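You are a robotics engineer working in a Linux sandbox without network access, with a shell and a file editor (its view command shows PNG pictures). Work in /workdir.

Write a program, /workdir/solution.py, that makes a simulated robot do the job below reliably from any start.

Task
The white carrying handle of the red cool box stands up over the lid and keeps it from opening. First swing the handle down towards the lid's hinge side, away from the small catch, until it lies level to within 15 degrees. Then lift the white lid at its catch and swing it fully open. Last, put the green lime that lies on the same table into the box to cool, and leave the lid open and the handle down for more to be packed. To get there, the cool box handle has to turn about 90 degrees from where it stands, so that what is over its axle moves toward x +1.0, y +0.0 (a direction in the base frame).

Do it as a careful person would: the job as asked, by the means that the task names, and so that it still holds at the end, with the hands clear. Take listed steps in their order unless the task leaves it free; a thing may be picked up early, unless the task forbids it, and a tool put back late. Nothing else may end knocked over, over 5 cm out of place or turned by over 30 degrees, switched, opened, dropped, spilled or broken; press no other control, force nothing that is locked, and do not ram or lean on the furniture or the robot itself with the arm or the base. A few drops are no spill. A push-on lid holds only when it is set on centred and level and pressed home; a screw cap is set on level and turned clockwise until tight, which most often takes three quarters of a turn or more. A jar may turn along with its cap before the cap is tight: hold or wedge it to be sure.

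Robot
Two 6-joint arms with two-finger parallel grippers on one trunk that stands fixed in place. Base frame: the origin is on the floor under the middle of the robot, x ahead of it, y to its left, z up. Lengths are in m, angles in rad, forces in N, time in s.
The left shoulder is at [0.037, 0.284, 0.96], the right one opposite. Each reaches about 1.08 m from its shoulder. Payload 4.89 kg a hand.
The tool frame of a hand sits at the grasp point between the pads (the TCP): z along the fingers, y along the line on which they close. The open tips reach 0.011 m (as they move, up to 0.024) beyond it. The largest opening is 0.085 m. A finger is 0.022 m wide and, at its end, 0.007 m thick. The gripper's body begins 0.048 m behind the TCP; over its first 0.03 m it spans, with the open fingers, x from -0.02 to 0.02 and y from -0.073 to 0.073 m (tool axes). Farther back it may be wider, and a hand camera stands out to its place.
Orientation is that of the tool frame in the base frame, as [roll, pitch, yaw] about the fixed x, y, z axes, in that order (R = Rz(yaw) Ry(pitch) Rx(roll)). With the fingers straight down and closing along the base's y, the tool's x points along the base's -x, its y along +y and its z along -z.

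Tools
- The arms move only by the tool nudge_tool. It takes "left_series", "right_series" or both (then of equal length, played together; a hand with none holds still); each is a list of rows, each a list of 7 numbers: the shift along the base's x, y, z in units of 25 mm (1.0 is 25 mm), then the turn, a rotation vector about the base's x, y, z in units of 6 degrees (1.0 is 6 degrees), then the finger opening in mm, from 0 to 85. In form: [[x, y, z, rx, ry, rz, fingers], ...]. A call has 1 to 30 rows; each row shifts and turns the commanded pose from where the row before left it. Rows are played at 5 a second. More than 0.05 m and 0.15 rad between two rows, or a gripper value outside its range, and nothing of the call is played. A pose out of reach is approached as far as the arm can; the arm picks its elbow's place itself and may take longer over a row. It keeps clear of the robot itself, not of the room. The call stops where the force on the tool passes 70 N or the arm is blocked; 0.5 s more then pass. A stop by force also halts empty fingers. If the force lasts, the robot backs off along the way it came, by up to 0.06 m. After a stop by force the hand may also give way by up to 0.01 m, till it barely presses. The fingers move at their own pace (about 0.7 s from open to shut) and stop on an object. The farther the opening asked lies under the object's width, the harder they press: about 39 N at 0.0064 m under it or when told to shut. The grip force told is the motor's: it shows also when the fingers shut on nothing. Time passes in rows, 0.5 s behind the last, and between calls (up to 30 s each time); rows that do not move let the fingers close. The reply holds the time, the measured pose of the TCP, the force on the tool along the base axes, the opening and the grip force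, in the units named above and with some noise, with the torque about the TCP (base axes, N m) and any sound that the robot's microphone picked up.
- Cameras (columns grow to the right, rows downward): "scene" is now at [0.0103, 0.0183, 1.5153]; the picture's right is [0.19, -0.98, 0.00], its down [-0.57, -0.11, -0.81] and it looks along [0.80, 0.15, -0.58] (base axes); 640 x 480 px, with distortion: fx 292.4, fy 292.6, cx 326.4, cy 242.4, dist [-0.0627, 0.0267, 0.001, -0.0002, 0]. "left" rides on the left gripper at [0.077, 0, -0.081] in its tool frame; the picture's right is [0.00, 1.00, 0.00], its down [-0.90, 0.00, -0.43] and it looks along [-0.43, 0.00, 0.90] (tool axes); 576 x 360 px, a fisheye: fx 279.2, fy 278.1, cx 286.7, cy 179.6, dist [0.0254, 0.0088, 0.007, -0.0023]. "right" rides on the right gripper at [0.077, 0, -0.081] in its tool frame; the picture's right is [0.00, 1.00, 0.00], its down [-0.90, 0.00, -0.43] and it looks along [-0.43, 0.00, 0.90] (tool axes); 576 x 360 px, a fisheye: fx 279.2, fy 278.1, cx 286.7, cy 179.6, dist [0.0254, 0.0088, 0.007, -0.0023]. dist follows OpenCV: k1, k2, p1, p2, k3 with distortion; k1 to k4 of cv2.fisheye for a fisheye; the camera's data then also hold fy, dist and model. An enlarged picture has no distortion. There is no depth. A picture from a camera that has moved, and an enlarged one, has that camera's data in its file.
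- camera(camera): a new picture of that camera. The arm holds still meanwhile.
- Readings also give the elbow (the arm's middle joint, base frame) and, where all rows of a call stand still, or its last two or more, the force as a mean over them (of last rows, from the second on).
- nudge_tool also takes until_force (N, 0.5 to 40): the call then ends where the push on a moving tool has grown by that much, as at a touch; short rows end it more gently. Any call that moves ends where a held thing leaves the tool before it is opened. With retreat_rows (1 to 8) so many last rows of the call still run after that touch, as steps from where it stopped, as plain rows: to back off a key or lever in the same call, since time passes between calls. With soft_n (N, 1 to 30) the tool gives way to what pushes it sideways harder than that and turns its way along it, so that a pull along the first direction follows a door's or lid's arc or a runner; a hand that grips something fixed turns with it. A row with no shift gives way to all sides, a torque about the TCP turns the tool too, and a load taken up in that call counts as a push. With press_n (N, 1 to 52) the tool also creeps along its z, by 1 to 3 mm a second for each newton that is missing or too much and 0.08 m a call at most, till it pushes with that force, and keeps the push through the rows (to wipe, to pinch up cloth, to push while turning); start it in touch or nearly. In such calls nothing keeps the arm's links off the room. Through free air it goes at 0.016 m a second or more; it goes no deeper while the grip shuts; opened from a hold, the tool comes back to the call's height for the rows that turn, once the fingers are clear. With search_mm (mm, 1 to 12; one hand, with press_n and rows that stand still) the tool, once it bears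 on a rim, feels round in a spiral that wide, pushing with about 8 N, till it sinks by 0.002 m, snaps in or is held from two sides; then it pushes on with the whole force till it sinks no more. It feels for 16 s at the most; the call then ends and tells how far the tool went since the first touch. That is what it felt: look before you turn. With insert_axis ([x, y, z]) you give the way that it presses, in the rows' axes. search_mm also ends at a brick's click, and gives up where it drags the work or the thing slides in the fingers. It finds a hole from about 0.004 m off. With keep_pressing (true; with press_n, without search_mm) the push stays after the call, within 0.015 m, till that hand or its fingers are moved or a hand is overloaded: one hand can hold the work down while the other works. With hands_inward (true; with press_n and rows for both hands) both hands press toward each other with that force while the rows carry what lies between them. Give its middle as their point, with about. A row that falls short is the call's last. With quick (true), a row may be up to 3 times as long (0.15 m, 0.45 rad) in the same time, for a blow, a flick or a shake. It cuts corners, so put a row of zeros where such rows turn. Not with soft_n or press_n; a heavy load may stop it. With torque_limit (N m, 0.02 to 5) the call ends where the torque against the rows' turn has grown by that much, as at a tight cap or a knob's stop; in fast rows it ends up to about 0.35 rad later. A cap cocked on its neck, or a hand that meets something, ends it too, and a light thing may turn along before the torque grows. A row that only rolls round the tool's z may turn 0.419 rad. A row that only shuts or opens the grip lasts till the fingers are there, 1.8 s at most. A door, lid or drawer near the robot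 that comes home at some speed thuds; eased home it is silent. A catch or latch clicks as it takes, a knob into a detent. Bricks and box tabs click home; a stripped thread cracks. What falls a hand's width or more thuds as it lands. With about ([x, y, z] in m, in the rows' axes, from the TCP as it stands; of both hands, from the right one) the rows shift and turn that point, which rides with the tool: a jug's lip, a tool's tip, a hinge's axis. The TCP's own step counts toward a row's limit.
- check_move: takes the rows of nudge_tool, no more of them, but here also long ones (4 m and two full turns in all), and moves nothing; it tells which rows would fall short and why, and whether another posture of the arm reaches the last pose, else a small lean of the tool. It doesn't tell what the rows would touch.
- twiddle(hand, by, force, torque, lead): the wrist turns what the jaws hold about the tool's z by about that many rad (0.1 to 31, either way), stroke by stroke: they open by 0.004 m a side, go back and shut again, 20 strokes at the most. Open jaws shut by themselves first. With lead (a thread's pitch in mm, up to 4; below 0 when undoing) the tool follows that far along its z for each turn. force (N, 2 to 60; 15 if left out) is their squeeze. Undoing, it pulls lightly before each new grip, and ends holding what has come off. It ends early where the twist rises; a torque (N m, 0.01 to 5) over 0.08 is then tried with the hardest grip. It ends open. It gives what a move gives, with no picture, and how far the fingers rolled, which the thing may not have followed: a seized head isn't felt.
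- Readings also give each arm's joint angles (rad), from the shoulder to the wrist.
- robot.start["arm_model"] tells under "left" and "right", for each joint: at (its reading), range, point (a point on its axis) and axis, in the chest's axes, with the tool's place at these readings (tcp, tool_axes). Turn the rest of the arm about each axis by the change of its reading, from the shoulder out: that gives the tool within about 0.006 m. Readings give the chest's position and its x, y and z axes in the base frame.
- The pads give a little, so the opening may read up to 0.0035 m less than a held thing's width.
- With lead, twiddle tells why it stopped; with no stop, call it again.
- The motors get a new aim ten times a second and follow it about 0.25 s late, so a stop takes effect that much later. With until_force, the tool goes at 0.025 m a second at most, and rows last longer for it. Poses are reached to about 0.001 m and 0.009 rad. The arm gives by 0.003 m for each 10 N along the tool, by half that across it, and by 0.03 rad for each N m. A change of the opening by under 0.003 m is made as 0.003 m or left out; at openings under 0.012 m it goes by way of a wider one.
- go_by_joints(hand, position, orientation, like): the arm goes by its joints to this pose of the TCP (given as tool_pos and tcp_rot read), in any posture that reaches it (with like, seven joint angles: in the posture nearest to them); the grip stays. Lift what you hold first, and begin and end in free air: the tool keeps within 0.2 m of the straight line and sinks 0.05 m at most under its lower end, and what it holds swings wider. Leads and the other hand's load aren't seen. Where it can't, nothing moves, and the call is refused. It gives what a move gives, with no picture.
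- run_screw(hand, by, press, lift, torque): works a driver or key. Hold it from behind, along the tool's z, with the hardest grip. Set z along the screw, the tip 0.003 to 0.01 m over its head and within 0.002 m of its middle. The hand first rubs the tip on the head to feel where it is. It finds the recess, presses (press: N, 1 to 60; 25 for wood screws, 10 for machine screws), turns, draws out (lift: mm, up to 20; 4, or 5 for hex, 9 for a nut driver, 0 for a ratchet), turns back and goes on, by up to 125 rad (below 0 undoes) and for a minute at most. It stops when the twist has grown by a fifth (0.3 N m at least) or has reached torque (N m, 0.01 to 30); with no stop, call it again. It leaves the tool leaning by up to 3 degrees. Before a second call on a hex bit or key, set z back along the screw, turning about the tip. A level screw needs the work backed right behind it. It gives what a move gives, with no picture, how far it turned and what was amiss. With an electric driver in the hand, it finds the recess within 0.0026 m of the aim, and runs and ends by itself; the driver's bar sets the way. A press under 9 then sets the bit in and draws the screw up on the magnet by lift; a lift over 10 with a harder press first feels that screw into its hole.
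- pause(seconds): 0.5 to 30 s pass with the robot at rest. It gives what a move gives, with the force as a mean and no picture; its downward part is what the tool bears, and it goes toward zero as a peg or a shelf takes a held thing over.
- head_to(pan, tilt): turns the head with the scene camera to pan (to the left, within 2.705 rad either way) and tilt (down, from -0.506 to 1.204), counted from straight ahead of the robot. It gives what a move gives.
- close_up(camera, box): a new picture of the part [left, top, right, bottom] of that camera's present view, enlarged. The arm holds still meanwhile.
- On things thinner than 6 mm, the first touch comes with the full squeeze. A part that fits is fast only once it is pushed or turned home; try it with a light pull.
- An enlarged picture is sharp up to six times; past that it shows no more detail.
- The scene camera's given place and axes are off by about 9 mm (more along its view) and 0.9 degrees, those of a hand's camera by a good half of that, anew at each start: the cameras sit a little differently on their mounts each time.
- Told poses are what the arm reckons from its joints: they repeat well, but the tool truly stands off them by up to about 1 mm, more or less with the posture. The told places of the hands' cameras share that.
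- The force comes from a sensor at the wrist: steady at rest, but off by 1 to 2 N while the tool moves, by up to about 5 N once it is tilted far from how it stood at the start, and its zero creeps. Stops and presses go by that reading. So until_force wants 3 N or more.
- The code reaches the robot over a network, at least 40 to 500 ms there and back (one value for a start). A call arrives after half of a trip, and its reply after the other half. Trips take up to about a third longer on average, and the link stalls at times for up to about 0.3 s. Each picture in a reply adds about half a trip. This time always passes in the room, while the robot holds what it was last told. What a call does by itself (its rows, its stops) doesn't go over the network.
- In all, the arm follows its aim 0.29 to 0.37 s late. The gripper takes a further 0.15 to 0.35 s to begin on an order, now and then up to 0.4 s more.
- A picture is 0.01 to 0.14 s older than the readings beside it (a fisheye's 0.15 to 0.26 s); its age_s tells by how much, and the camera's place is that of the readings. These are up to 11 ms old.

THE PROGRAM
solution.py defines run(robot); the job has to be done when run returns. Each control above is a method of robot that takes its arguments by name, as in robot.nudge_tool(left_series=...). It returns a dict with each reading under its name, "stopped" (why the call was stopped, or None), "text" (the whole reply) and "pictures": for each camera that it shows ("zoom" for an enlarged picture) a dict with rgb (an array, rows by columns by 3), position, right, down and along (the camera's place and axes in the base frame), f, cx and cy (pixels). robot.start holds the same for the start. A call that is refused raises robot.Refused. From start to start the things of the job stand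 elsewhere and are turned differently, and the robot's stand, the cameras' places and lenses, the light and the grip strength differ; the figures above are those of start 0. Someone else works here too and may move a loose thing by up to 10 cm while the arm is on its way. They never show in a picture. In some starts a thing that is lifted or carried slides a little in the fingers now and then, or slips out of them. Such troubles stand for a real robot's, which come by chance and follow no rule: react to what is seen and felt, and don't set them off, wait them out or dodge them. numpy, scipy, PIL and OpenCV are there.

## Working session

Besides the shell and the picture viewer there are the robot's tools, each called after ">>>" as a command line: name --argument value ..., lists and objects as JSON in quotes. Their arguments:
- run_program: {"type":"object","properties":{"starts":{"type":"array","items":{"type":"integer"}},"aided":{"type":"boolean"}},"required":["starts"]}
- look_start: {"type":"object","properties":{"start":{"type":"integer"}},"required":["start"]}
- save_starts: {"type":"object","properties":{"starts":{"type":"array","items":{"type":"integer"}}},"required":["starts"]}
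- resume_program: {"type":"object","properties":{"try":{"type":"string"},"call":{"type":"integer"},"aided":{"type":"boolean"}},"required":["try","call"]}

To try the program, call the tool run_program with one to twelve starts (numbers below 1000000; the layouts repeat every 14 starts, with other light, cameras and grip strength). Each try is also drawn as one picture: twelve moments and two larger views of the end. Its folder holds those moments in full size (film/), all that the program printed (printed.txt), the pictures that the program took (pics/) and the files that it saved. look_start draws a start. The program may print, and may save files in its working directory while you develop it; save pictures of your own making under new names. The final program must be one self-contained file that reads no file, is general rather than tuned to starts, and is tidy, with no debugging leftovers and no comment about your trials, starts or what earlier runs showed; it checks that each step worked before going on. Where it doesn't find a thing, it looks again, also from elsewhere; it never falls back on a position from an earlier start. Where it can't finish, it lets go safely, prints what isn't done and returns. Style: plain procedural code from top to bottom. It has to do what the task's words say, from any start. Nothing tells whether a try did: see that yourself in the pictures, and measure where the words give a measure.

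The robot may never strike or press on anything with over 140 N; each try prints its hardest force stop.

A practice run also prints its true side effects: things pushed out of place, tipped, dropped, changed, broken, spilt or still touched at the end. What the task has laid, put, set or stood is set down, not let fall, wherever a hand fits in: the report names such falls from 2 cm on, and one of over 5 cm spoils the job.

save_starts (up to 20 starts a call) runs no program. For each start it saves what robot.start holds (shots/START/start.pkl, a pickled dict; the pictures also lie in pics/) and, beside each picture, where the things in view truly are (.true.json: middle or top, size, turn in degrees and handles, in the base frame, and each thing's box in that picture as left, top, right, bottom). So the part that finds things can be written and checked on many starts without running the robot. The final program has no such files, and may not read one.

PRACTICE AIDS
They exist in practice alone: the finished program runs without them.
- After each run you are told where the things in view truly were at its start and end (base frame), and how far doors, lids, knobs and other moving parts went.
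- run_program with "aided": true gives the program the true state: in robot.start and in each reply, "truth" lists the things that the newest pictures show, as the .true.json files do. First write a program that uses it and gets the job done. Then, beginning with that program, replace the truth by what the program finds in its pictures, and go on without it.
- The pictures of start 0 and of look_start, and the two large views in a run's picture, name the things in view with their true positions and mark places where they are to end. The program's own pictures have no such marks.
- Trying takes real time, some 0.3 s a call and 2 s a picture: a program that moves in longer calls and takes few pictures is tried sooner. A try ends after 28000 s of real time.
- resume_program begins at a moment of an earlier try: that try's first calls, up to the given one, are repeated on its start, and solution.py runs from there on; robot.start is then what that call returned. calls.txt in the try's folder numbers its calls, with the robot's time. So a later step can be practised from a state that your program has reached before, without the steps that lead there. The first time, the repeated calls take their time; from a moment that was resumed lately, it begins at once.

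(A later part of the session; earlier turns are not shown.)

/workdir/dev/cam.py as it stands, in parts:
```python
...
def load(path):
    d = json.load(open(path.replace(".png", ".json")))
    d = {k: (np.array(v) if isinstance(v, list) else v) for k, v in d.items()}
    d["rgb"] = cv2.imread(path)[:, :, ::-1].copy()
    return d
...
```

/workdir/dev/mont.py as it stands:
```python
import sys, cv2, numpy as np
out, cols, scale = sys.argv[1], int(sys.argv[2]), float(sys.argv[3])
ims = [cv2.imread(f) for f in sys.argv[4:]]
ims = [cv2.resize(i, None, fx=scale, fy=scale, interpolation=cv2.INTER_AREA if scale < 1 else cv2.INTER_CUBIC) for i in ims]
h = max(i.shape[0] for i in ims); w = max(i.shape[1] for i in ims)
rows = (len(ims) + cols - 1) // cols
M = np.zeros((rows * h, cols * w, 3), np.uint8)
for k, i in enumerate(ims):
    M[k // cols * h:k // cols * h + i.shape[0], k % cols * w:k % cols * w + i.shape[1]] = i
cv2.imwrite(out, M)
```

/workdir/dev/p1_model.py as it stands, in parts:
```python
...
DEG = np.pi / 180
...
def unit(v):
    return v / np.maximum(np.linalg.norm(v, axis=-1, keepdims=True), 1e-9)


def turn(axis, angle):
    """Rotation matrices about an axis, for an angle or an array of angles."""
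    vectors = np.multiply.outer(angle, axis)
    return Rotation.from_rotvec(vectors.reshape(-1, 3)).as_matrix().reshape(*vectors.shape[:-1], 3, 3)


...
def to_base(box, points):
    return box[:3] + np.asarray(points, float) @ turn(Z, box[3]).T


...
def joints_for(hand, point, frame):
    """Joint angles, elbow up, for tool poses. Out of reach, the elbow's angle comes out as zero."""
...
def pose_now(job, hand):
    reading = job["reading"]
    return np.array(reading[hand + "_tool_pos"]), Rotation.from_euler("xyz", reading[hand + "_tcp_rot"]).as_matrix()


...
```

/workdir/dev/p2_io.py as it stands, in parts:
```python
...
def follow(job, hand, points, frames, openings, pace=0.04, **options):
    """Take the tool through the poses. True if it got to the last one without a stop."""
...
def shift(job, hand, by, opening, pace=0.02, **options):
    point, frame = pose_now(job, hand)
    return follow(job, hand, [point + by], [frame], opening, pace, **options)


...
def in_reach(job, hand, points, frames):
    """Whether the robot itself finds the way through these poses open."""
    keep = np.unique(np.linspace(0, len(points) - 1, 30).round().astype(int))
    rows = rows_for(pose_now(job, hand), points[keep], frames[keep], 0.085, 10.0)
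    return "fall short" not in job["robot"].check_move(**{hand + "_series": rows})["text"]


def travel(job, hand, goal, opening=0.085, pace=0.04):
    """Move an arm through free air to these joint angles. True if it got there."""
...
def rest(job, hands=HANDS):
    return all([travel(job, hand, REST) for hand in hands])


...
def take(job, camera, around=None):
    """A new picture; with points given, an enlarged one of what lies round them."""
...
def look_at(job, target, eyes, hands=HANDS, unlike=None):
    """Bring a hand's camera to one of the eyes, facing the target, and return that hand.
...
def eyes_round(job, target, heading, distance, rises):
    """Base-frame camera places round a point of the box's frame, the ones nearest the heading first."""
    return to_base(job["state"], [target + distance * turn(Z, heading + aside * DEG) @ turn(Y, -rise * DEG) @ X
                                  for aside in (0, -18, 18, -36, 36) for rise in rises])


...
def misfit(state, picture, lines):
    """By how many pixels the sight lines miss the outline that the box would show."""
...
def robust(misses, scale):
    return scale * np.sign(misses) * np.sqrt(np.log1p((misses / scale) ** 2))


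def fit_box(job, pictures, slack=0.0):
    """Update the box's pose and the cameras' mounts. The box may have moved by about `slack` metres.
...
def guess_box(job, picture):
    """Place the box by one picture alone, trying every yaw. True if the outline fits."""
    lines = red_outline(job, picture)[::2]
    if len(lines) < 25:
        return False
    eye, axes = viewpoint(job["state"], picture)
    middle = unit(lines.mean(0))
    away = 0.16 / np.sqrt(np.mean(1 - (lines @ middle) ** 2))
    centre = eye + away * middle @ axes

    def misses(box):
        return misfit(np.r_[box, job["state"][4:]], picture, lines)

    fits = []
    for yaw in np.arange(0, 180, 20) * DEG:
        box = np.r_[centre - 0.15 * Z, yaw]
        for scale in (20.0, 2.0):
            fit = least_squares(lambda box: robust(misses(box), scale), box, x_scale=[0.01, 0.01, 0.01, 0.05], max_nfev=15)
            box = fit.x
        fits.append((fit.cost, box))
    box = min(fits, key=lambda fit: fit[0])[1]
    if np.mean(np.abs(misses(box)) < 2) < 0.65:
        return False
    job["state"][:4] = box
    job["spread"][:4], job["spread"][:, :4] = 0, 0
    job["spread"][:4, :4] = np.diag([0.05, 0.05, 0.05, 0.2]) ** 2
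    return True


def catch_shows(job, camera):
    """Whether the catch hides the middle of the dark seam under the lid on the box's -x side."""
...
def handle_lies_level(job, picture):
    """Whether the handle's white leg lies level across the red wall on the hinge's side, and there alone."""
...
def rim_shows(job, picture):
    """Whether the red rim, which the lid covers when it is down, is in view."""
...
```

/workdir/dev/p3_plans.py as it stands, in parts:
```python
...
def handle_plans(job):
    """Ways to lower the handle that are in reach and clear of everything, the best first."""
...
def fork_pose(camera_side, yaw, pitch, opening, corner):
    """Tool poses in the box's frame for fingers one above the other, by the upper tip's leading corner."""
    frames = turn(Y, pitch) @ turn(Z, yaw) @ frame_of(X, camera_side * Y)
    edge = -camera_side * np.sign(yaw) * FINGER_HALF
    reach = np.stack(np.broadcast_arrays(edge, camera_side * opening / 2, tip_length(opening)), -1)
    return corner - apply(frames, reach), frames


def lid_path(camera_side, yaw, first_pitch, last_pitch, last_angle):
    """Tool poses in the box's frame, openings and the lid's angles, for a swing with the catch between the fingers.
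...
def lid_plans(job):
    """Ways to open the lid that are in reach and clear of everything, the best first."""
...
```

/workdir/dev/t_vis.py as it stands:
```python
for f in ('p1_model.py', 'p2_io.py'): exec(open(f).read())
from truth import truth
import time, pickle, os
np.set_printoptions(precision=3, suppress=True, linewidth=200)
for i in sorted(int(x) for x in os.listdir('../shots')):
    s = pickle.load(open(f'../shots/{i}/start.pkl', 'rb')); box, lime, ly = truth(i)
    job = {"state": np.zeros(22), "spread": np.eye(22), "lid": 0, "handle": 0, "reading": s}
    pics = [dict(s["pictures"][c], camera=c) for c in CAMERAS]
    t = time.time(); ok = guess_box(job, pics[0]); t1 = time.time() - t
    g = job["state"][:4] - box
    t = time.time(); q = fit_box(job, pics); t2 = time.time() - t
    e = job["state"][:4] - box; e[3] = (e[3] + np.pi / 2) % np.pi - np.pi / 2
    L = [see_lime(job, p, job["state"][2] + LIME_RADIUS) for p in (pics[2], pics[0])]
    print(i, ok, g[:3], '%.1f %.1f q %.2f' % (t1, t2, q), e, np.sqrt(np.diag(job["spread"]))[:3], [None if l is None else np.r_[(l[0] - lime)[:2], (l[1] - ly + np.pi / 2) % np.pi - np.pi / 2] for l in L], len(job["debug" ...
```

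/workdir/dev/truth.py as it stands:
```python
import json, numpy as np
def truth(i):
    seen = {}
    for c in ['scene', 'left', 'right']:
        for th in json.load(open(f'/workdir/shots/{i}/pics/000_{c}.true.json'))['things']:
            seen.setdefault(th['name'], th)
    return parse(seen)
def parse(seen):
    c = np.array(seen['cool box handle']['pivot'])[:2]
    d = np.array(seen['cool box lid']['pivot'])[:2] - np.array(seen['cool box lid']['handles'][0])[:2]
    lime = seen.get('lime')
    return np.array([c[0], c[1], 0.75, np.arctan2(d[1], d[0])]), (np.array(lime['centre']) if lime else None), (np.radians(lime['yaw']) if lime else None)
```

View /tmp/m.png

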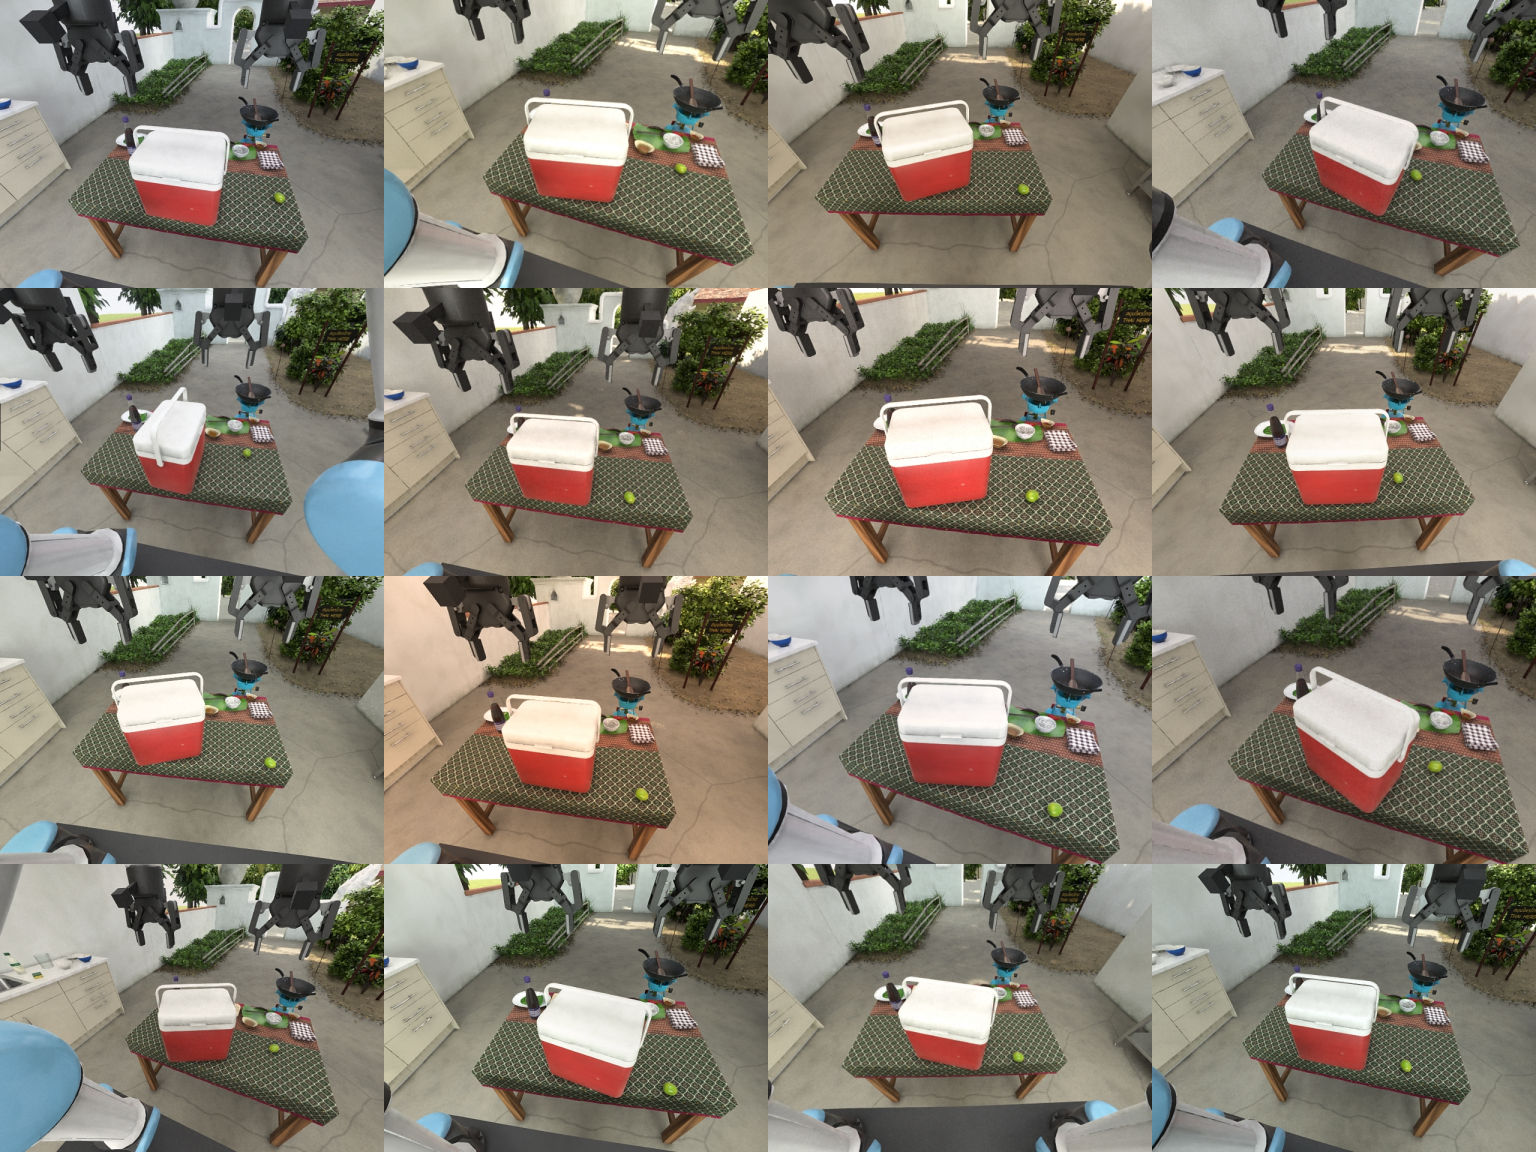

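```bash
cd /workdir/dev; python3 - <<'E'
import pickle
s = pickle.load(open('../shots/4/start.pkl','rb'))
print(s.keys()); print(s.get('text','')[:1500])
E
python3 - <<'E'
s = open('/workdir/dev/p2_io.py').read()
old = s[s.index("    middle = unit(lines.mean(0))\n"):s.index("    box = min(fits, key=lambda fit: fit[0])[1]")]
new = '''    middle = unit(lines.mean(0))
    wall = eye + 0.15 / np.sqrt(np.mean(1 - (lines @ middle) ** 2)) * middle @ axes

    def misses(box):
        return misfit(np.r_[box, job["state"][4:]], picture, lines)

    fits = []
    for yaw, farther in itertools.product(np.arange(0, 180, 20) * DEG, (0.0, 0.15)):
        box = np.r_[wall + farther * unit(wall - eye) + 0.14 * unit((wall - eye) * [1, 1, 0]) - 0.13 * Z, yaw]
        for scale in (20.0, 2.0):
            fit = least_squares(lambda box: robust(misses(box), scale), box, x_scale=[0.01, 0.01, 0.01, 0.05], max_nfev=15)
            box = fit.x
        fits.append((fit.cost, box))
'''
open('/workdir/dev/p2_io.py','w').write(s.replace(old,new))
E
time python3 t_vis.py
```

```text
dict_keys(['stopped', 'text', 'time', 'left_tool_pos', 'left_tcp_rot', 'left_contact_force', 'left_moment', 'left_gripper_width', 'left_grasp_force', 'left_joint angles', 'left_elbow', 'right_tool_pos', 'right_tcp_rot', 'right_contact_force', 'right_moment', 'right_gripper_width', 'right_grasp_force', 'right_joint angles', 'right_elbow', 'chest position', 'chest axes', 'head pan, tilt', 'pictures', 'arm_model'])
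time: 0.0
left_tool_pos: [0.3221, 0.3477, 1.4158]
left_tcp_rot: [-3.141, 0.0, 3.142]
left_contact_force: [0.0, 0.0, 0.0]
left_moment: [0.0, 0.0, 0.0]
left_gripper_width: 0.0853
left_grasp_force: 0.1
left_joint angles: [-0.248, -0.298, 0.0, 1.03, 0.731, 1.571, -0.248]
left_elbow: [-0.0598, 0.383, 1.366]
right_tool_pos: [0.3877, 0.0077, 1.416]
right_tcp_rot: [3.141, 0.0, 3.142]
right_contact_force: [0.0, 0.0, 0.0]
right_moment: [0.0, 0.0, 0.0]
right_gripper_width: 0.0853
right_grasp_force: 0.0
right_joint angles: [0.665, 0.487, 0.0, 0.119, 0.606, 1.571, 0.665]
right_elbow: [0.2119, -0.2922, 1.3359]
chest position: [0.0, -0.0, 0.9601]
chest axes: [[1.0, -0.0002, 0.0], [0.0002, 1.0, 0.0], [0.0, 0.0, 1.0]]
head pan, tilt: [0.182, 0.695]
0 True [-0.006 -0.003 -0.001] 0.3 0.2 q 0.99 [-0.003 -0.006 -0.002 -0.   ] [0.003 0.003 0.004] [array([-0.005, -0.009, -0.21 ]), array([-0.01 , -0.005,  0.279])] 2
1 True [0.015 0.009 0.006] 0.4 0.3 q 0.96 [ 0.     0.002  0.006 -0.003] [0.003 0.003 0.004] [array([-0.003,  0.003,  0.178]), array([-0.013,  0.009,  0.324])] 3
2 True [-0.002 -0.009  0.006] 0.3 0.2 q 1.00 [ 0.    -0.003  0.006 -0.002] [0.003 0.003 0.003] [array([-0.003, -0.001, -0.174]), array([-0.01 , -0.001, -0.533])] 2
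3 True [-0.012 -0.01   0.001] 0.3 0.2 q 0.96 [ 0.001 -0.001 -0.001  0.001] [0.003 0.003 0.004] [array([-0.   ,  0.   , -0.082]), array([-0.005,  0.001, -0.148])] 3
4 True [-0.     0.005 -0.012] 0.4 0.2 q 0.94 [-0.002  0.001 -0.01   0.003] [0.003 0.003 0.004] [array([ 0.003, -0.   ,  0.057]), array([-0.004,  0.001,  0.433])] 2
5 True [ 0.005 -0.001  0.003] 0.3 0.2 q 1.00 [-0.003 -0.002  0.003 -0.001] [0.003 0.003 0.003] [array([-0.005, -0.002, -0.079]), array([-0.006, -0.   , -0.098])] 2
6 True [-0.002 -0.01  -0.003] 0.3 0.2 q 0.99 [ 0.002 -0.007 -0.001  0.004] [0.003 0.003 0.003] [array([-0.003, -0.007, -0.202]), array([-0.005, -0.005, -0.239])] 3
7 True [ 0.01   0.005 -0.005] 0.3 0.2 q 1.00 [ 0.003 -0.001 -0.001 -0.001] [0.003 0.003 0.004] [array([-0.003, -0.003,  0.08 ]), array([-0.006,  0.002,  0.049])] 4
8 True [-0.006  0.01   0.   ] 0.3 0.2 q 1.00 [-0.    -0.003  0.002 -0.003] [0.003 0.003 0.003] [array([-0.006, -0.002, -0.071]), array([-0.008, -0.001, -0.085])] 4
9 True [-0.009 -0.007  0.013] 0.3 0.2 q 0.99 [-0.009 -0.     0.013  0.001] [0.003 0.003 0.004] [array([-0.011,  0.006, -0.053]), array([-0.013,  0.004, -0.115])] 2
10 True [0.01  0.006 0.007] 0.4 0.3 q 0.99 [-0.002 -0.009 -0.002 -0.005] [0.003 0.003 0.004] [array([-0.007, -0.003, -0.238]), array([-0.013, -0.008, -0.065])] 3
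11 True [-0.006  0.001  0.011] 0.3 0.2 q 0.96 [-0.004  0.001  0.006  0.   ] [0.003 0.003 0.004] [array([-0.007,  0.001, -0.034]), array([-0.012,  0.001, -0.099])] 2
12 True [ 0.009 -0.018  0.006] 0.3 0.2 q 0.99 [ 0.    -0.003  0.004  0.007] [0.003 0.003 0.003] [array([ 0.001, -0.003, -0.128]), array([-0.008, -0.002, -0.107])] 3
13 True [ 0.015 -0.01  -0.005] 0.3 0.1 q 0.93 [ 0.002 -0.004 -0.003  0.   ] [0.004 0.004 0.005] [array([-0.004,  0.007, -0.199]), array([-0.004, -0.002, -0.193])] 3
14 True [ 0.012 -0.023 -0.004] 0.3 0.3 q 0.99 [-0.004 -0.004  0.002 -0.003] [0.003 0.003 0.004] [array([-0.013,  0.002,  0.25 ]), array([-0.016, -0.   ,  0.654])] 3
15 True [ 0.004  0.005 -0.001] 0.4 0.2 q 1.00 [ 0.004  0.002 -0.    -0.008] [0.003 0.003 0.004] [array([-0.005,  0.005,  0.471]), array([-0.01 ,  0.003,  0.443])] 3
16 True [ 0.015  0.008 -0.004] 0.3 0.3 q 0.99 [-0.005 -0.006  0.009  0.009] [0.003 0.003 0.003] [array([-0.007, -0.007, -0.025]), array([-0.01 , -0.002, -0.24 ])] 3
17 True [-0.008  0.005 -0.004] 0.3 0.2 q 0.97 [-0.001 -0.001  0.001 -0.003] [0.003 0.003 0.005] [array([-0.005,  0.003, -0.22 ]), array([-0.008,  0.002, -0.428])] 2
18 True [ 0.025  0.025 -0.009] 0.4 0.2 q 0.93 [ 0.006  0.     0.001 -0.011] [0.003 0.003 0.004] [array([ 0.005, -0.004, -0.169]), array([-0.009,  0.002,  0.423])] 2
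19 True [ 0.012  0.015 -0.004] 0.3 0.2 q 0.98 [-0.     0.002 -0.003 -0.008] [0.003 0.003 0.003] [array([-0.003, -0.001, -0.11 ]), array([-0.008,  0.005, -0.286])] 1
20 True [-0.     0.013 -0.003] 0.3 0.2 q 1.00 [0.001 0.006 0.003 0.005] [0.003 0.003 0.003] [array([-0.002,  0.007, -0.317]), array([-0.006,  0.008, -0.408])] 3
21 True [ 0.011 -0.009 -0.008] 0.3 0.2 q 1.00 [-0.    -0.006 -0.003  0.01 ] [0.003 0.003 0.004] [array([-0.003, -0.009,  0.047]), array([-0.004, -0.007,  0.201])] 3
22 True [ 0.002 -0.002 -0.008] 0.4 0.2 q 1.00 [-0.002 -0.003  0.001 -0.002] [0.003 0.003 0.003] [array([-0.005, -0.003,  0.081]), array([-0.01 , -0.   , -0.307])] 2
23 True [-0.004 -0.006  0.006] 0.3 0.2 q 1.00 [ 0.002 -0.002  0.004  0.001] [0.003 0.003 0.003] [array([ 0.   , -0.002, -0.124]), array([-0.002, -0.004, -0.289])] 2
24 True [ 0.003  0.002 -0.005] 0.3 0.2 q 0.97 [-0.002  0.003  0.008 -0.01 ] [0.003 0.003 0.003] [array([-0.01 ,  0.002, -0.116]), array([-0.014,  0.009, -0.002])] 3
25 True [-0.003 -0.004 -0.012] 0.4 0.2 q 0.96 [-0.    -0.004 -0.006  0.006] [0.003 0.003 0.005] [array([-0.   , -0.006, -0.056]), array([-0.007, -0.002, -0.132])] 1
26 True [0.004 0.009 0.008] 0.3 0.3 q 0.99 [-0.002 -0.006  0.002 -0.003] [0.003 0.003 0.003] [array([-0.009, -0.006, -0.18 ]), array([-0.01 , -0.007, -0.061])] 2
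27 True [-0.004  0.017 -0.014] 0.3 0.2 q 0.99 [ 0.002  0.002 -0.014 -0.005] [0.004 0.004 0.006] [array([-0.011,  0.001, -0.225]), array([-0.005,  0.007, -0.185])] 3
32 True [-0.012  0.011  0.015] 0.4 0.3 q 0.91 [-0.012  0.002  0.011  0.003] [0.003 0.003 0.005] [array([-0.019,  0.007,  0.011]), array([-0.022,  0.005,  0.433])] 2
33 True [-0.006  0.017 -0.015] 0.3 0.3 q 0.98 [-0.003 -0.004 -0.006  0.004] [0.003 0.003 0.004] [array([-0.004, -0.004, -0.073]), array([-0.006, -0.002, -0.272])] 2
39 True [ 0.008 -0.001 -0.009] 0.3 0.2 q 0.96 [ 0.005 -0.001 -0.006 -0.002] [0.003 0.003 0.004] [array([ 0.002, -0.002, -0.175]), array([-0.005,  0.001, -0.383])] 3
41 True [0.013 0.01  0.011] 0.3 0.3 q 0.98 [0.002 0.002 0.009 0.002] [0.003 0.003 0.005] [array([-0.001,  0.006, -0.432]), array([-0.004,  0.007, -0.351])] 3
46 True [-0.002 -0.008 -0.004] 0.4 0.3 q 0.93 [-0.003  0.003  0.002  0.003] [0.003 0.003 0.004] [array([-0.009,  0.005, -0.161]), array([-0.012,  0.009,  1.035])] 5
60 True [ 0.004 -0.004 -0.   ] 0.4 0.3 q 0.90 [ 0.003 -0.004 -0.004 -0.006] [0.003 0.003 0.005] [array([-0.002, -0.006, -0.833]), array([-0.014, -0.002,  1.206])] 2
real	0m19.721s
user	0m28.123s
sys	0m0.448s
```

```bash
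cd /workdir/dev; cat > p4_steps.py <<'E'


# ---------------------------------------------------------------- the box's steps

def find_box(job):
    """Place the box roughly, turning the head until it shows. Its x stays on the side where it was."""
    pan, tilt = job["robot"].start["head pan, tilt"]
    ahead = job["state"][3]
    for aside, down in ((0, 0), (0, 0.3), (0.6, 0.1), (-0.6, 0.1), (1.2, 0.1), (-1.2, 0.1)):
        job["reading"] = job["robot"].head_to(pan=pan + aside, tilt=min(tilt + down, 1.2))
        picture = take(job, "scene")
        if guess_box(job, picture):
            job["state"][3] = ahead + (job["state"][3] - ahead + np.pi / 2) % np.pi - np.pi / 2
            fit_box(job, [picture] + [take(job, hand) for hand in HANDS])
            return True
    return False


def survey(job):
    """Measure the box with a hand's camera, both ways up, from the side that has the catch."""
    if not (find_box(job) and rest(job)):
        return False
    front = np.array([-HALF_DEPTH, 0, 0.2])
    for _ in range(2):
        hand = look_at(job, to_base(job["state"], front), eyes_round(job, front, np.pi, 0.32, (35, 45, 25, 55)))
        if hand:
            picture = take(job, hand)
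            if (fit_box(job, [picture, take(job, "scene")], slack=0.01) or 0) < 0.7:
                return False
            if job["catch known"] or catch_shows(job, hand):
                job["catch known"] = True
                eyes = eyes_round(job, front, np.pi, 0.32, (35, 45, 25, 55))
                hand = look_at(job, to_base(job["state"], front), eyes, [hand], unlike=np.array(picture["right"]))
                return not hand or (fit_box(job, [take(job, hand)]) or 0) > 0.7
        if not job["catch known"]:
            job["state"][3] += np.pi
    return False


def box_moved(job):
    """Whether new pictures show the box elsewhere than it was measured."""
    trial = dict(job)
    share = fit_box(trial, [take(job, camera) for camera in CAMERAS], slack=0.05)
    if share is None:
        return False
    change = (trial["state"] - job["state"])[[0, 1, 3]] * [1, 1, HALF_LENGTH]
    doubt = np.sqrt(np.diag(trial["spread"])[[0, 1, 3]]) * [1, 1, HALF_LENGTH]
    job["debug"] = (share, change, doubt)
    return share < 0.5 or np.any(np.abs(change) > 0.005 + 3 * doubt)


def guide(job, hand, points, frames, openings, force):
    """Follow a path slowly. Where something pushes back harder than `force`, go back the same way."""
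    openings = np.broadcast_to(openings, len(points))
    if follow(job, hand, points, frames, openings, 0.02, until_force=force):
        return True
    point, frame = pose_now(job, hand)
    reached = np.argmin(np.linalg.norm(points - point, axis=1) + 0.1 * np.linalg.norm(frames - frame, axis=(1, 2)))
    back = slice(max(reached - 1, 0), None, -1)
    follow(job, hand, points[back], frames[back], openings[back], 0.01)
    return False


def handle_is_down(job):
    """Look at one of the box's ends, and then at the other, for the handle's leg."""
    for side in sorted((-1, 1), key=lambda side: to_base(job["state"], [0, side * HALF_LENGTH, 0])[1]):
        end = np.array([0, side * HALF_LENGTH, AXLE[2]])
        hand = look_at(job, to_base(job["state"], end), eyes_round(job, end, side * np.pi / 2, 0.25, (25, 35, 45)))
        if hand:
            picture = take(job, hand)
            fit_box(job, [picture], slack=0.002)
            if handle_lies_level(job, picture):
                return True
    return False


def lower_handle(job, attempt):
    for hand, points, frames, *info in handle_plans(job)[attempt::3][:6]:
        print("handle plan", hand, info)
        if travel(job, hand, joints_for(hand, points[0], frames[0])) and in_reach(job, hand, points, frames):
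            if box_moved(job):
                return False
            if guide(job, hand, points, frames, 0.085, 12):
                job["handle"] = HANDLE_DOWN
            if rest(job) and handle_is_down(job):
                job["handle"] = HANDLE_DOWN
                return True
            job["handle"] = 0.0
            return False
        rest(job)
    return False


def feel(job, hand, direction, distance, opening):
    """Creep along a direction until the hand touches. How far it went, or None if it met nothing."""
    start = pose_now(job, hand)[0]
    if shift(job, hand, distance * direction, opening, 0.002, until_force=3.5):
        return None
    return (pose_now(job, hand)[0] - start) @ direction


def open_lid(job, attempt):
    for hand, way, *info in lid_plans(job)[attempt::3][:6]:
        print("lid plan", hand, np.round(way, 2), info)
        points, frames, openings, _ = lid_path(*way)
        ahead, frames = turn(Z, job["state"][3]) @ X, turn(Z, job["state"][3]) @ frames
        before = to_base(job["state"], points[0]) - 0.05 * frames[0, :, 2]
        if not (travel(job, hand, joints_for(hand, before, frames[0]), 0.034) and in_reach(job, hand, to_base(job["state"], points), frames)):
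            rest(job)
            continue
        if box_moved(job):
            return False

        # Feel for the lid's front and for the catch's top, with the fingers wide of the catch.
        near = to_base(job["state"], points[0]) - 0.008 * ahead
        front = top = None
        if follow(job, hand, [near], frames[:1], 0.034, 0.01, until_force=5):
            front = feel(job, hand, ahead, 0.02, 0.034)
        if front is not None and shift(job, hand, -0.002 * ahead, 0.034):
            top = feel(job, hand, -Z, 0.022, 0.034)
        print("felt", front, top)
        if top is None:
            shift(job, hand, -0.05 * frames[0, :, 2], 0.034)
            return False
        touching = fork_pose(*way[:3], 0.034, [-HALF_DEPTH - 0.002, 0, HINGE[2] + CATCH_THICK])[0]
        error = pose_now(job, hand)[0] - to_base(job["state"], touching)
        print("touch error", error @ ahead, error[2])
        job["state"][:3] += (error @ ahead) * ahead + error[2] * Z

        swung = guide(job, hand, to_base(job["state"], points), frames, openings, 14)
        job["lid"] = LID_OPEN if swung else 0.0
        shift(job, hand, -0.04 * pose_now(job, hand)[1][:, 2], openings[-1 if swung else 0])
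        if rest(job) and lid_is_open(job):
            return True
        job["lid"] = 0.0
        return False
    return False


def lid_is_open(job):
    return rim_shows(job, take(job, "scene"))
E
cat > p9_run.py <<'E'


def run(robot):
    job = {"robot": robot, "reading": robot.start, "state": np.zeros(22), "spread": np.eye(22), "lid": 0.0, "handle": 0.0, "catch known": False}
    print("survey", survey(job))
    rest(job)
    print("handle", lower_handle(job, 0))
    rest(job)
    print("lid", open_lid(job, 0))
E
cat > debug_tail.py <<'E'


# ======== practice logging only
import time as _time, pickle as _pickle
np.set_printoptions(precision=4, suppress=True, linewidth=200)
_seen = {}


def _note(r):
    t = r.get("truth") if isinstance(r, dict) else None
    if t:
        for th in (t["things"] if isinstance(t, dict) else t):
            _seen[th["name"]] = th


def _true_box():
    if "cool box handle" not in _seen or "cool box lid" not in _seen:
        return None
    c = np.array(_seen["cool box handle"]["pivot"])[:2]
    if "_yaw" not in _seen:
        d = np.array(_seen["cool box lid"]["pivot"])[:2] - np.array(_seen["cool box lid"]["handles"][0])[:2]
        _seen["_yaw"] = np.arctan2(d[1], d[0])
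    return np.array([c[0], c[1], 0.75, _seen["_yaw"]])


class _Logged:
    def __init__(self, robot):
        self.robot, self.start, self.n = robot, robot.start, 0
        self.Refused = robot.Refused
        _note(robot.start)
        _true_box()

    def __getattr__(self, name):
        def call(**kw):
            r = getattr(self.robot, name)(**kw)
            _note(r)
            if name == "check_move":
                if "fall short" in r["text"]:
                    print("   check_move:", r["text"][:200])
            elif name == "nudge_tool":
                hand = "left" if "left_series" in kw else "right"
                print("   t %.1f %s rows %d %s pos %s F %s w %s %s %s" % (r["time"], hand, len(kw[hand + "_series"]), {k: v for k, v in kw.items() if "series" not in k} or "", r[hand + "_tool_pos"], r[hand + "_contact_force"], r[hand + "_gripper_width"], r["stopped"] or "", [l for l in r["text"].split("\n") if "sound" in l or "heard" in l] or ""))
            return r
        return call


def _wrap(name):
    inner = globals()[name]

    def outer(job, *a, **kw):
        job["debug"] = None
        t = _time.process_time()
        out = inner(job, *a, **kw)
        extra = ""
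        if name in ("fit_box", "guess_box") and _true_box() is not None:
            e = job["state"][:4] - _true_box()
            e[3] = (e[3] + np.pi / 2) % np.pi - np.pi / 2
            extra = "err(mm, box axes) %s yaw %.2f deg, sd %s" % ((e[:3] @ turn(Z, job["state"][3]) * 1000).round(1), e[3] / DEG, (np.sqrt(np.diag(job["spread"]))[:3] * 1000).round(1))
        if name == "see_lime" and out is not None and "lime" in _seen:
            extra = "err(mm) %s heading %.0f" % (((out[0] - _seen["lime"]["centre"]) * 1000).round(1), (out[1] / DEG - _seen["lime"]["yaw"] + 90) % 180 - 90)
        parts = {k: _seen[k].get("now") for k in _seen if k != "_yaw" and "now" in _seen[k]} if name in ("handle_lies_level", "rim_shows", "box_moved") else ""
        print("%s -> %s %s %s %s (%.1fs)" % (name, out, extra, job.get("debug") if job.get("debug") is not None else "", parts, _time.process_time() - t))
        return out
    globals()[name] = outer


for _name in ("fit_box", "guess_box", "catch_shows", "handle_lies_level", "rim_shows", "see_lime", "box_moved", "look_at"):
    _wrap(_name)
_run = run


def run(robot):
    _run(_Logged(robot))
E
cat > build.sh <<'E'
#!/bin/bash
cd /workdir/dev
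cat p[0-9]_*.py > ../solution.py
[ "$1" = final ] || cat debug_tail.py >> ../solution.py
python3 -c "import ast;ast.parse(open('/workdir/solution.py').read())" && wc -l ../solution.py
E
chmod +x build.sh; ./build.sh
```

```text
857 ../solution.py
```

>>> run_program --starts '[0]' --aided true

```text
start 0: the program ran to its end; ended at 136 s after 66 calls; force stops 0; side effects: none; picture: runs/007_start0/film.png
truly, at the start (base frame, m): cool box handle middle [0.576, 0.195, 1.124], turned to 0.0 degrees (shut -96.0, open 96.0); cool box lid middle [0.575, 0.192, 1.075], turned to -0.0 degrees (shut 0.0, open 105.0); lime middle [0.654, -0.297, 0.773], turned -150.0 degrees; cool box middle [0.576, 0.192, 0.894], turned -91.0 degrees
truly, at the end (base frame, m): cool box handle middle [0.711, 0.192, 0.974], turned to -96.0 degrees (shut -96.0, open 96.0); cool box lid middle [0.773, 0.189, 1.157], turned to 105.0 degrees (shut 0.0, open 105.0); lime middle [0.654, -0.297, 0.773], turned -150.0 degrees; cool box middle [0.575, 0.192, 0.894], turned -91.0 degrees
truly, parts that move: cool box handle turns from -96 (shut) to 96 (open) degrees: 0 at the start, -96 to 0 on the way, -96 at the end; cool box lid turns from 0 (shut) to 105 (open) degrees: -0 at the start, -0 to 105 on the way, 105 at the end
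loat32), array([1., 1., 1., 1., 1., 1., 1., 1., 1., 1., 1., 1.], dtype=float32)) {'cool box handle': -3.9, 'cool box lid': -0.0} (0.0s)
   t 82.7 right rows 14  pos [0.3898, -0.3813, 1.3356] F [0.4, 0.2, -0.4] w 0.0852  
   t 86.7 left rows 16  pos [0.6001, 0.4792, 1.0985] F [0.3, -0.6, -0.6] w 0.0852  
look_at -> left    (0.1s)
fit_box -> 0.704 err(mm, box axes) [ 1.5 -0.7  5.3] yaw -0.03 deg, sd [1.  1.1 1.3]   (0.1s)
handle_lies_level -> False  (array([ 1.,  1., nan, nan, nan, nan, nan, nan, nan, nan, nan, nan], dtype=float32), array([1., 1., 1., 1., 1., 1., 1., 1., 1., 1., 1., 1.], dtype=float32)) {'cool box handle': -3.9, 'cool box lid': -0.0} (0.0s)
handle False
   t 92.0 left rows 15  pos [0.3903, 0.3811, 1.3356] F [0.5, 0.1, -0.5] w 0.0852  
lid plan left [-1.    0.    0.03  1.05  1.85] [np.float64(0.027235102682371747)]
   t 98.6 left rows 24  pos [0.3717, 0.195, 1.0527] F [2.1, -0.7, 1.1] w 0.034  
fit_box -> 0.8641114982578397 err(mm, box axes) [-0.  -1.3  4.1] yaw 0.04 deg, sd [0.7 1.  0.6]   (0.3s)
box_moved -> False  (np.float64(0.8641114982578397), array([-0.0016, -0.0005,  0.0002]), array([0.0007, 0.001 , 0.0009])) {'cool box handle': -3.9, 'cool box lid': -0.0} (0.3s)
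   t 101.6 left rows 5 {'until_force': 5} pos [0.4148, 0.1932, 1.0492] F [1.6, -0.1, 1.5] w 0.034  
   t 103.7 left rows 11 {'until_force': 3.5} pos [0.4249, 0.1928, 1.0494] F [1.0, -0.6, 1.5] w 0.034 stopped in row 8 (left hand): the force on the tool changed by as much as was asked; the commanded pose now lies on the row's line, as far along as the tool got 
   t 104.6 left rows 1  pos [0.4229, 0.1934, 1.0497] F [1.8, 0.2, 1.8] w 0.034  
   t 107.5 left rows 12 {'until_force': 3.5} pos [0.4224, 0.1932, 1.033] F [2.4, -0.2, 4.4] w 0.0343 stopped in row 12 (left hand): the force on the tool changed by as much as was asked; the commanded pose now lies on the row's line, as far along as the tool got 
felt 0.010104983212183286 0.01670000000000016
touch error -0.0007231550729964538 -0.006111169612459166
   t 121.8 left rows 30 {'until_force': 14} pos [0.6086, 0.1911, 1.291] F [0.5, 0.8, 0.7] w 0.0332  
   t 129.2 left rows 15 {'until_force': 14} pos [0.7756, 0.1879, 1.289] F [0.3, 0.4, 1.0] w 0.0428  
   t 130.4 left rows 2  pos [0.7551, 0.1881, 1.3249] F [1.5, 0.7, 0.7] w 0.0428  
   t 136.0 left rows 24  pos [0.3912, 0.3822, 1.3352] F [0.4, -0.1, 0.2] w 0.0852  
rim_shows -> True  (np.int64(24), np.int64(8), 32) {'cool box handle': -96.0, 'cool box lid': 105.0} (0.0s)
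lid True
```

```bash
cd /workdir; cut -c1-330 runs/007_start0/printed.txt | head -50; ls runs/007_start0/pics | grep png
```

```text
guess_box -> True err(mm, box axes) [-6.2 -2.4 -1.2] yaw 1.27 deg, sd [50. 50. 50.]   (0.4s)
fit_box -> 0.9934065934065934 err(mm, box axes) [-2.9 -5.8 -2.6] yaw -0.02 deg, sd [3.  2.9 3.6]   (0.3s)
   t 3.9 left rows 6  pos [0.3902, 0.3814, 1.3354] F [0.3, -0.4, 0.1] w 0.0852  
   t 7.2 right rows 13  pos [0.3902, -0.3815, 1.3362] F [0.3, -0.5, -0.1] w 0.0852  
   t 9.8 left rows 9  pos [0.3504, 0.1855, 1.1417] F [0.0, 0.8, 0.4] w 0.0852  
look_at -> left    (0.0s)
fit_box -> 1.0 err(mm, box axes) [-2.9 -4.2  2. ] yaw 0.01 deg, sd [2.5 2.5 2.5]   (0.1s)
catch_shows -> False    (0.0s)
   t 18.2 left rows 30  pos [0.6998, 0.2046, 1.211] F [-0.1, -0.4, 0.0] w 0.0852  
   t 19.7 left rows 4  pos [0.7899, 0.231, 1.1443] F [-0.2, 0.2, 0.0] w 0.0852  
look_at -> left    (0.2s)
fit_box -> 0.967391304347826 err(mm, box axes) [-0.6  0.9  0.4] yaw 0.02 deg, sd [0.5 0.8 2.4]   (0.1s)
catch_shows -> False    (0.0s)
survey False
   t 26.8 left rows 24  pos [0.3909, 0.3821, 1.3356] F [1.0, 0.2, 0.0] w 0.0852  
handle plan left [(0.0, -1, -12, 16, np.float64(0.023585493754551656))]
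   t 32.7 left rows 24  pos [0.5785, 0.164, 1.2507] F [-0.5, -0.3, -0.1] w 0.0852  
fit_box -> 0.9692832764505119 err(mm, box axes) [ 0.3 -1.   1.1] yaw -0.04 deg, sd [0.7 1.2 2.1]   (0.2s)
box_moved -> False  (np.float64(0.9692832764505119), array([-0.0003, -0.    , -0.0002]), array([0.0007, 0.0012, 0.001 ])) {'cool box handle': 0.0, 'cool box lid': -0.0} (0.2s)
   t 46.5 left rows 30 {'until_force': 12} pos [0.7427, 0.1511, 1.097] F [2.5, 0.2, 0.7] w 0.0852  
   t 52.9 left rows 19 {'until_force': 12} pos [0.7693, 0.1507, 0.9718] F [-0.3, -1.0, 1.5] w 0.0852 stopped in row 14 (left hand): the force on the tool changed by as much as was asked; the commanded pose now lies on the row's line, as far along as the tool got 
   t 59.5 left rows 30  pos [0.6882, 0.1514, 1.1575] F [1.4, 0.1, -0.4] w 0.0852  
   t 66.2 left rows 30  pos [0.5866, 0.1654, 1.1594] F [0.1, -0.6, -0.4] w 0.0852  
   t 68.8 left rows 10  pos [0.5798, 0.1655, 1.2498] F [-0.5, -0.6, -0.7] w 0.0852  
   t 74.4 left rows 24  pos [0.3904, 0.3814, 1.335] F [0.3, -0.4, 0.5] w 0.0852  
   t 77.9 right rows 14  pos [0.6049, -0.1212, 1.0565] F [-6.3, -2.1, -0.6] w 0.0852  
look_at -> right    (0.0s)
fit_box -> 0.8778625954198473 err(mm, box axes) [ 0.5 -0.4  5.3] yaw 0.03 deg, sd [1.1 1.6 1.5]   (0.1s)
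handle_lies_level -> False  (array([1., 1., 1., 1., 1., 1., 1., 1., 1., 1., 1., 1.], dtype=float32), array([1., 1., 1., 1., 1., 1., 1., 1., 1., 1., 1., 1.], dtype=float32)) {'cool box handle': -3.9, 'cool box lid': -0.0} (0.0s)
   t 82.7 right rows 14  pos [0.3898, -0.3813, 1.3356] F [0.4, 0.2, -0.4] w 0.0852  
   t 86.7 left rows 16  pos [0.6001, 0.4792, 1.0985] F [0.3, -0.6, -0.6] w 0.0852  
look_at -> left    (0.1s)
fit_box -> 0.704 err(mm, box axes) [ 1.5 -0.7  5.3] yaw -0.03 deg, sd [1.  1.1 1.3]   (0.1s)
handle_lies_level -> False  (array([ 1.,  1., nan, nan, nan, nan, nan, nan, nan, nan, nan, nan], dtype=float32), array([1., 1., 1., 1., 1., 1., 1., 1., 1., 1., 1., 1.], dtype=float32)) {'cool box handle': -3.9, 'cool box lid': -0.0} (0.0s)
handle False
   t 92.0 left rows 15  pos [0.3903, 0.3811, 1.3356] F [0.5, 0.1, -0.5] w 0.0852  
lid plan left [-1.    0.    0.03  1.05  1.85] [np.float64(0.027235102682371747)]
   t 98.6 left rows 24  pos [0.3717, 0.195, 1.0527] F [2.1, -0.7, 1.1] w 0.034  
fit_box -> 0.8641114982578397 err(mm, box axes) [-0.  -1.3  4.1] yaw 0.04 deg, sd [0.7 1.  0.6]   (0.3s)
box_moved -> False  (np.float64(0.8641114982578397), array([-0.0016, -0.0005,  0.0002]), array([0.0007, 0.001 , 0.0009])) {'cool box handle': -3.9, 'cool box lid': -0.0} (0.3s)
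   t 101.6 left rows 5 {'until_force': 5} pos [0.4148, 0.1932, 1.0492] F [1.6, -0.1, 1.5] w 0.034  
   t 103.7 left rows 11 {'until_force': 3.5} pos [0.4249, 0.1928, 1.0494] F [1.0, -0.6, 1.5] w 0.034 stopped in row 8 (left hand): the force on the tool changed by as much as was asked; the commanded pose now lies on the row's line, as far along as the tool got 
   t 104.6 left rows 1  pos [0.4229, 0.1934, 1.0497] F [1.8, 0.2, 1.8] w 0.034  
   t 107.5 left rows 12 {'until_force': 3.5} pos [0.4224, 0.1932, 1.033] F [2.4, -0.2, 4.4] w 0.0343 stopped in row 12 (left hand): the force on the tool changed by as much as was asked; the commanded pose now lies on the row's line, as far along as the tool got 
felt 0.010104983212183286 0.01670000000000016
touch error -0.0007231550729964538 -0.006111169612459166
   t 121.8 left rows 30 {'until_force': 14} pos [0.6086, 0.1911, 1.291] F [0.5, 0.8, 0.7] w 0.0332  
   t 129.2 left rows 15 {'until_force': 14} pos [0.7756, 0.1879, 1.289] F [0.3, 0.4, 1.0] w 0.0428  
   t 130.4 left rows 2  pos [0.7551, 0.1881, 1.3249] F [1.5, 0.7, 0.7] w 0.0428  
   t 136.0 left rows 24  pos [0.3912, 0.3822, 1.3352] F [0.4, -0.1, 0.2] w 0.0852  
000_left.png
000_right.png
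000_scene.png
002_scene.png
003_left.png
004_right.png
013_left.png
014_scene.png
015_left.png
016_zoom.png
022_left.png
023_scene.png
024_left.png
025_zoom.png
033_scene.png
034_left.png
035_right.png
051_right.png
059_left.png
067_scene.png
068_left.png
069_right.png
082_scene.png
```

View /workdir/runs/007_start0/film.png

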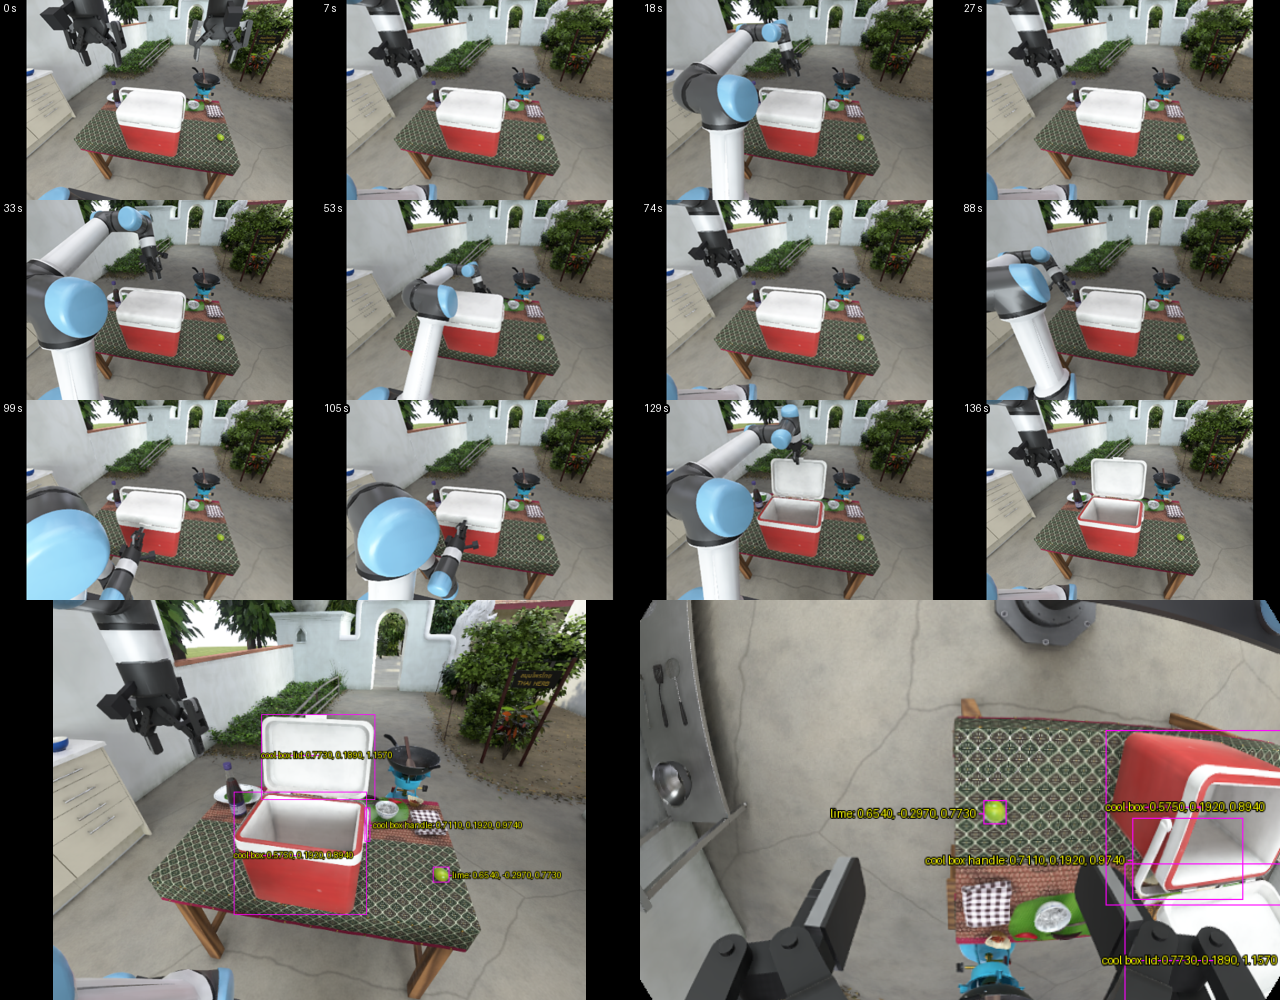

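```bash
cd /workdir; P=runs/007_start0/pics; python3 dev/mont.py /tmp/m.png 3 0.9 $P/013_left.png $P/016_zoom.png $P/022_left.png $P/025_zoom.png $P/051_right.png $P/059_left.png $P/068_left.png $P/034_left.png $P/035_right.png
```

```text
(no output)
```

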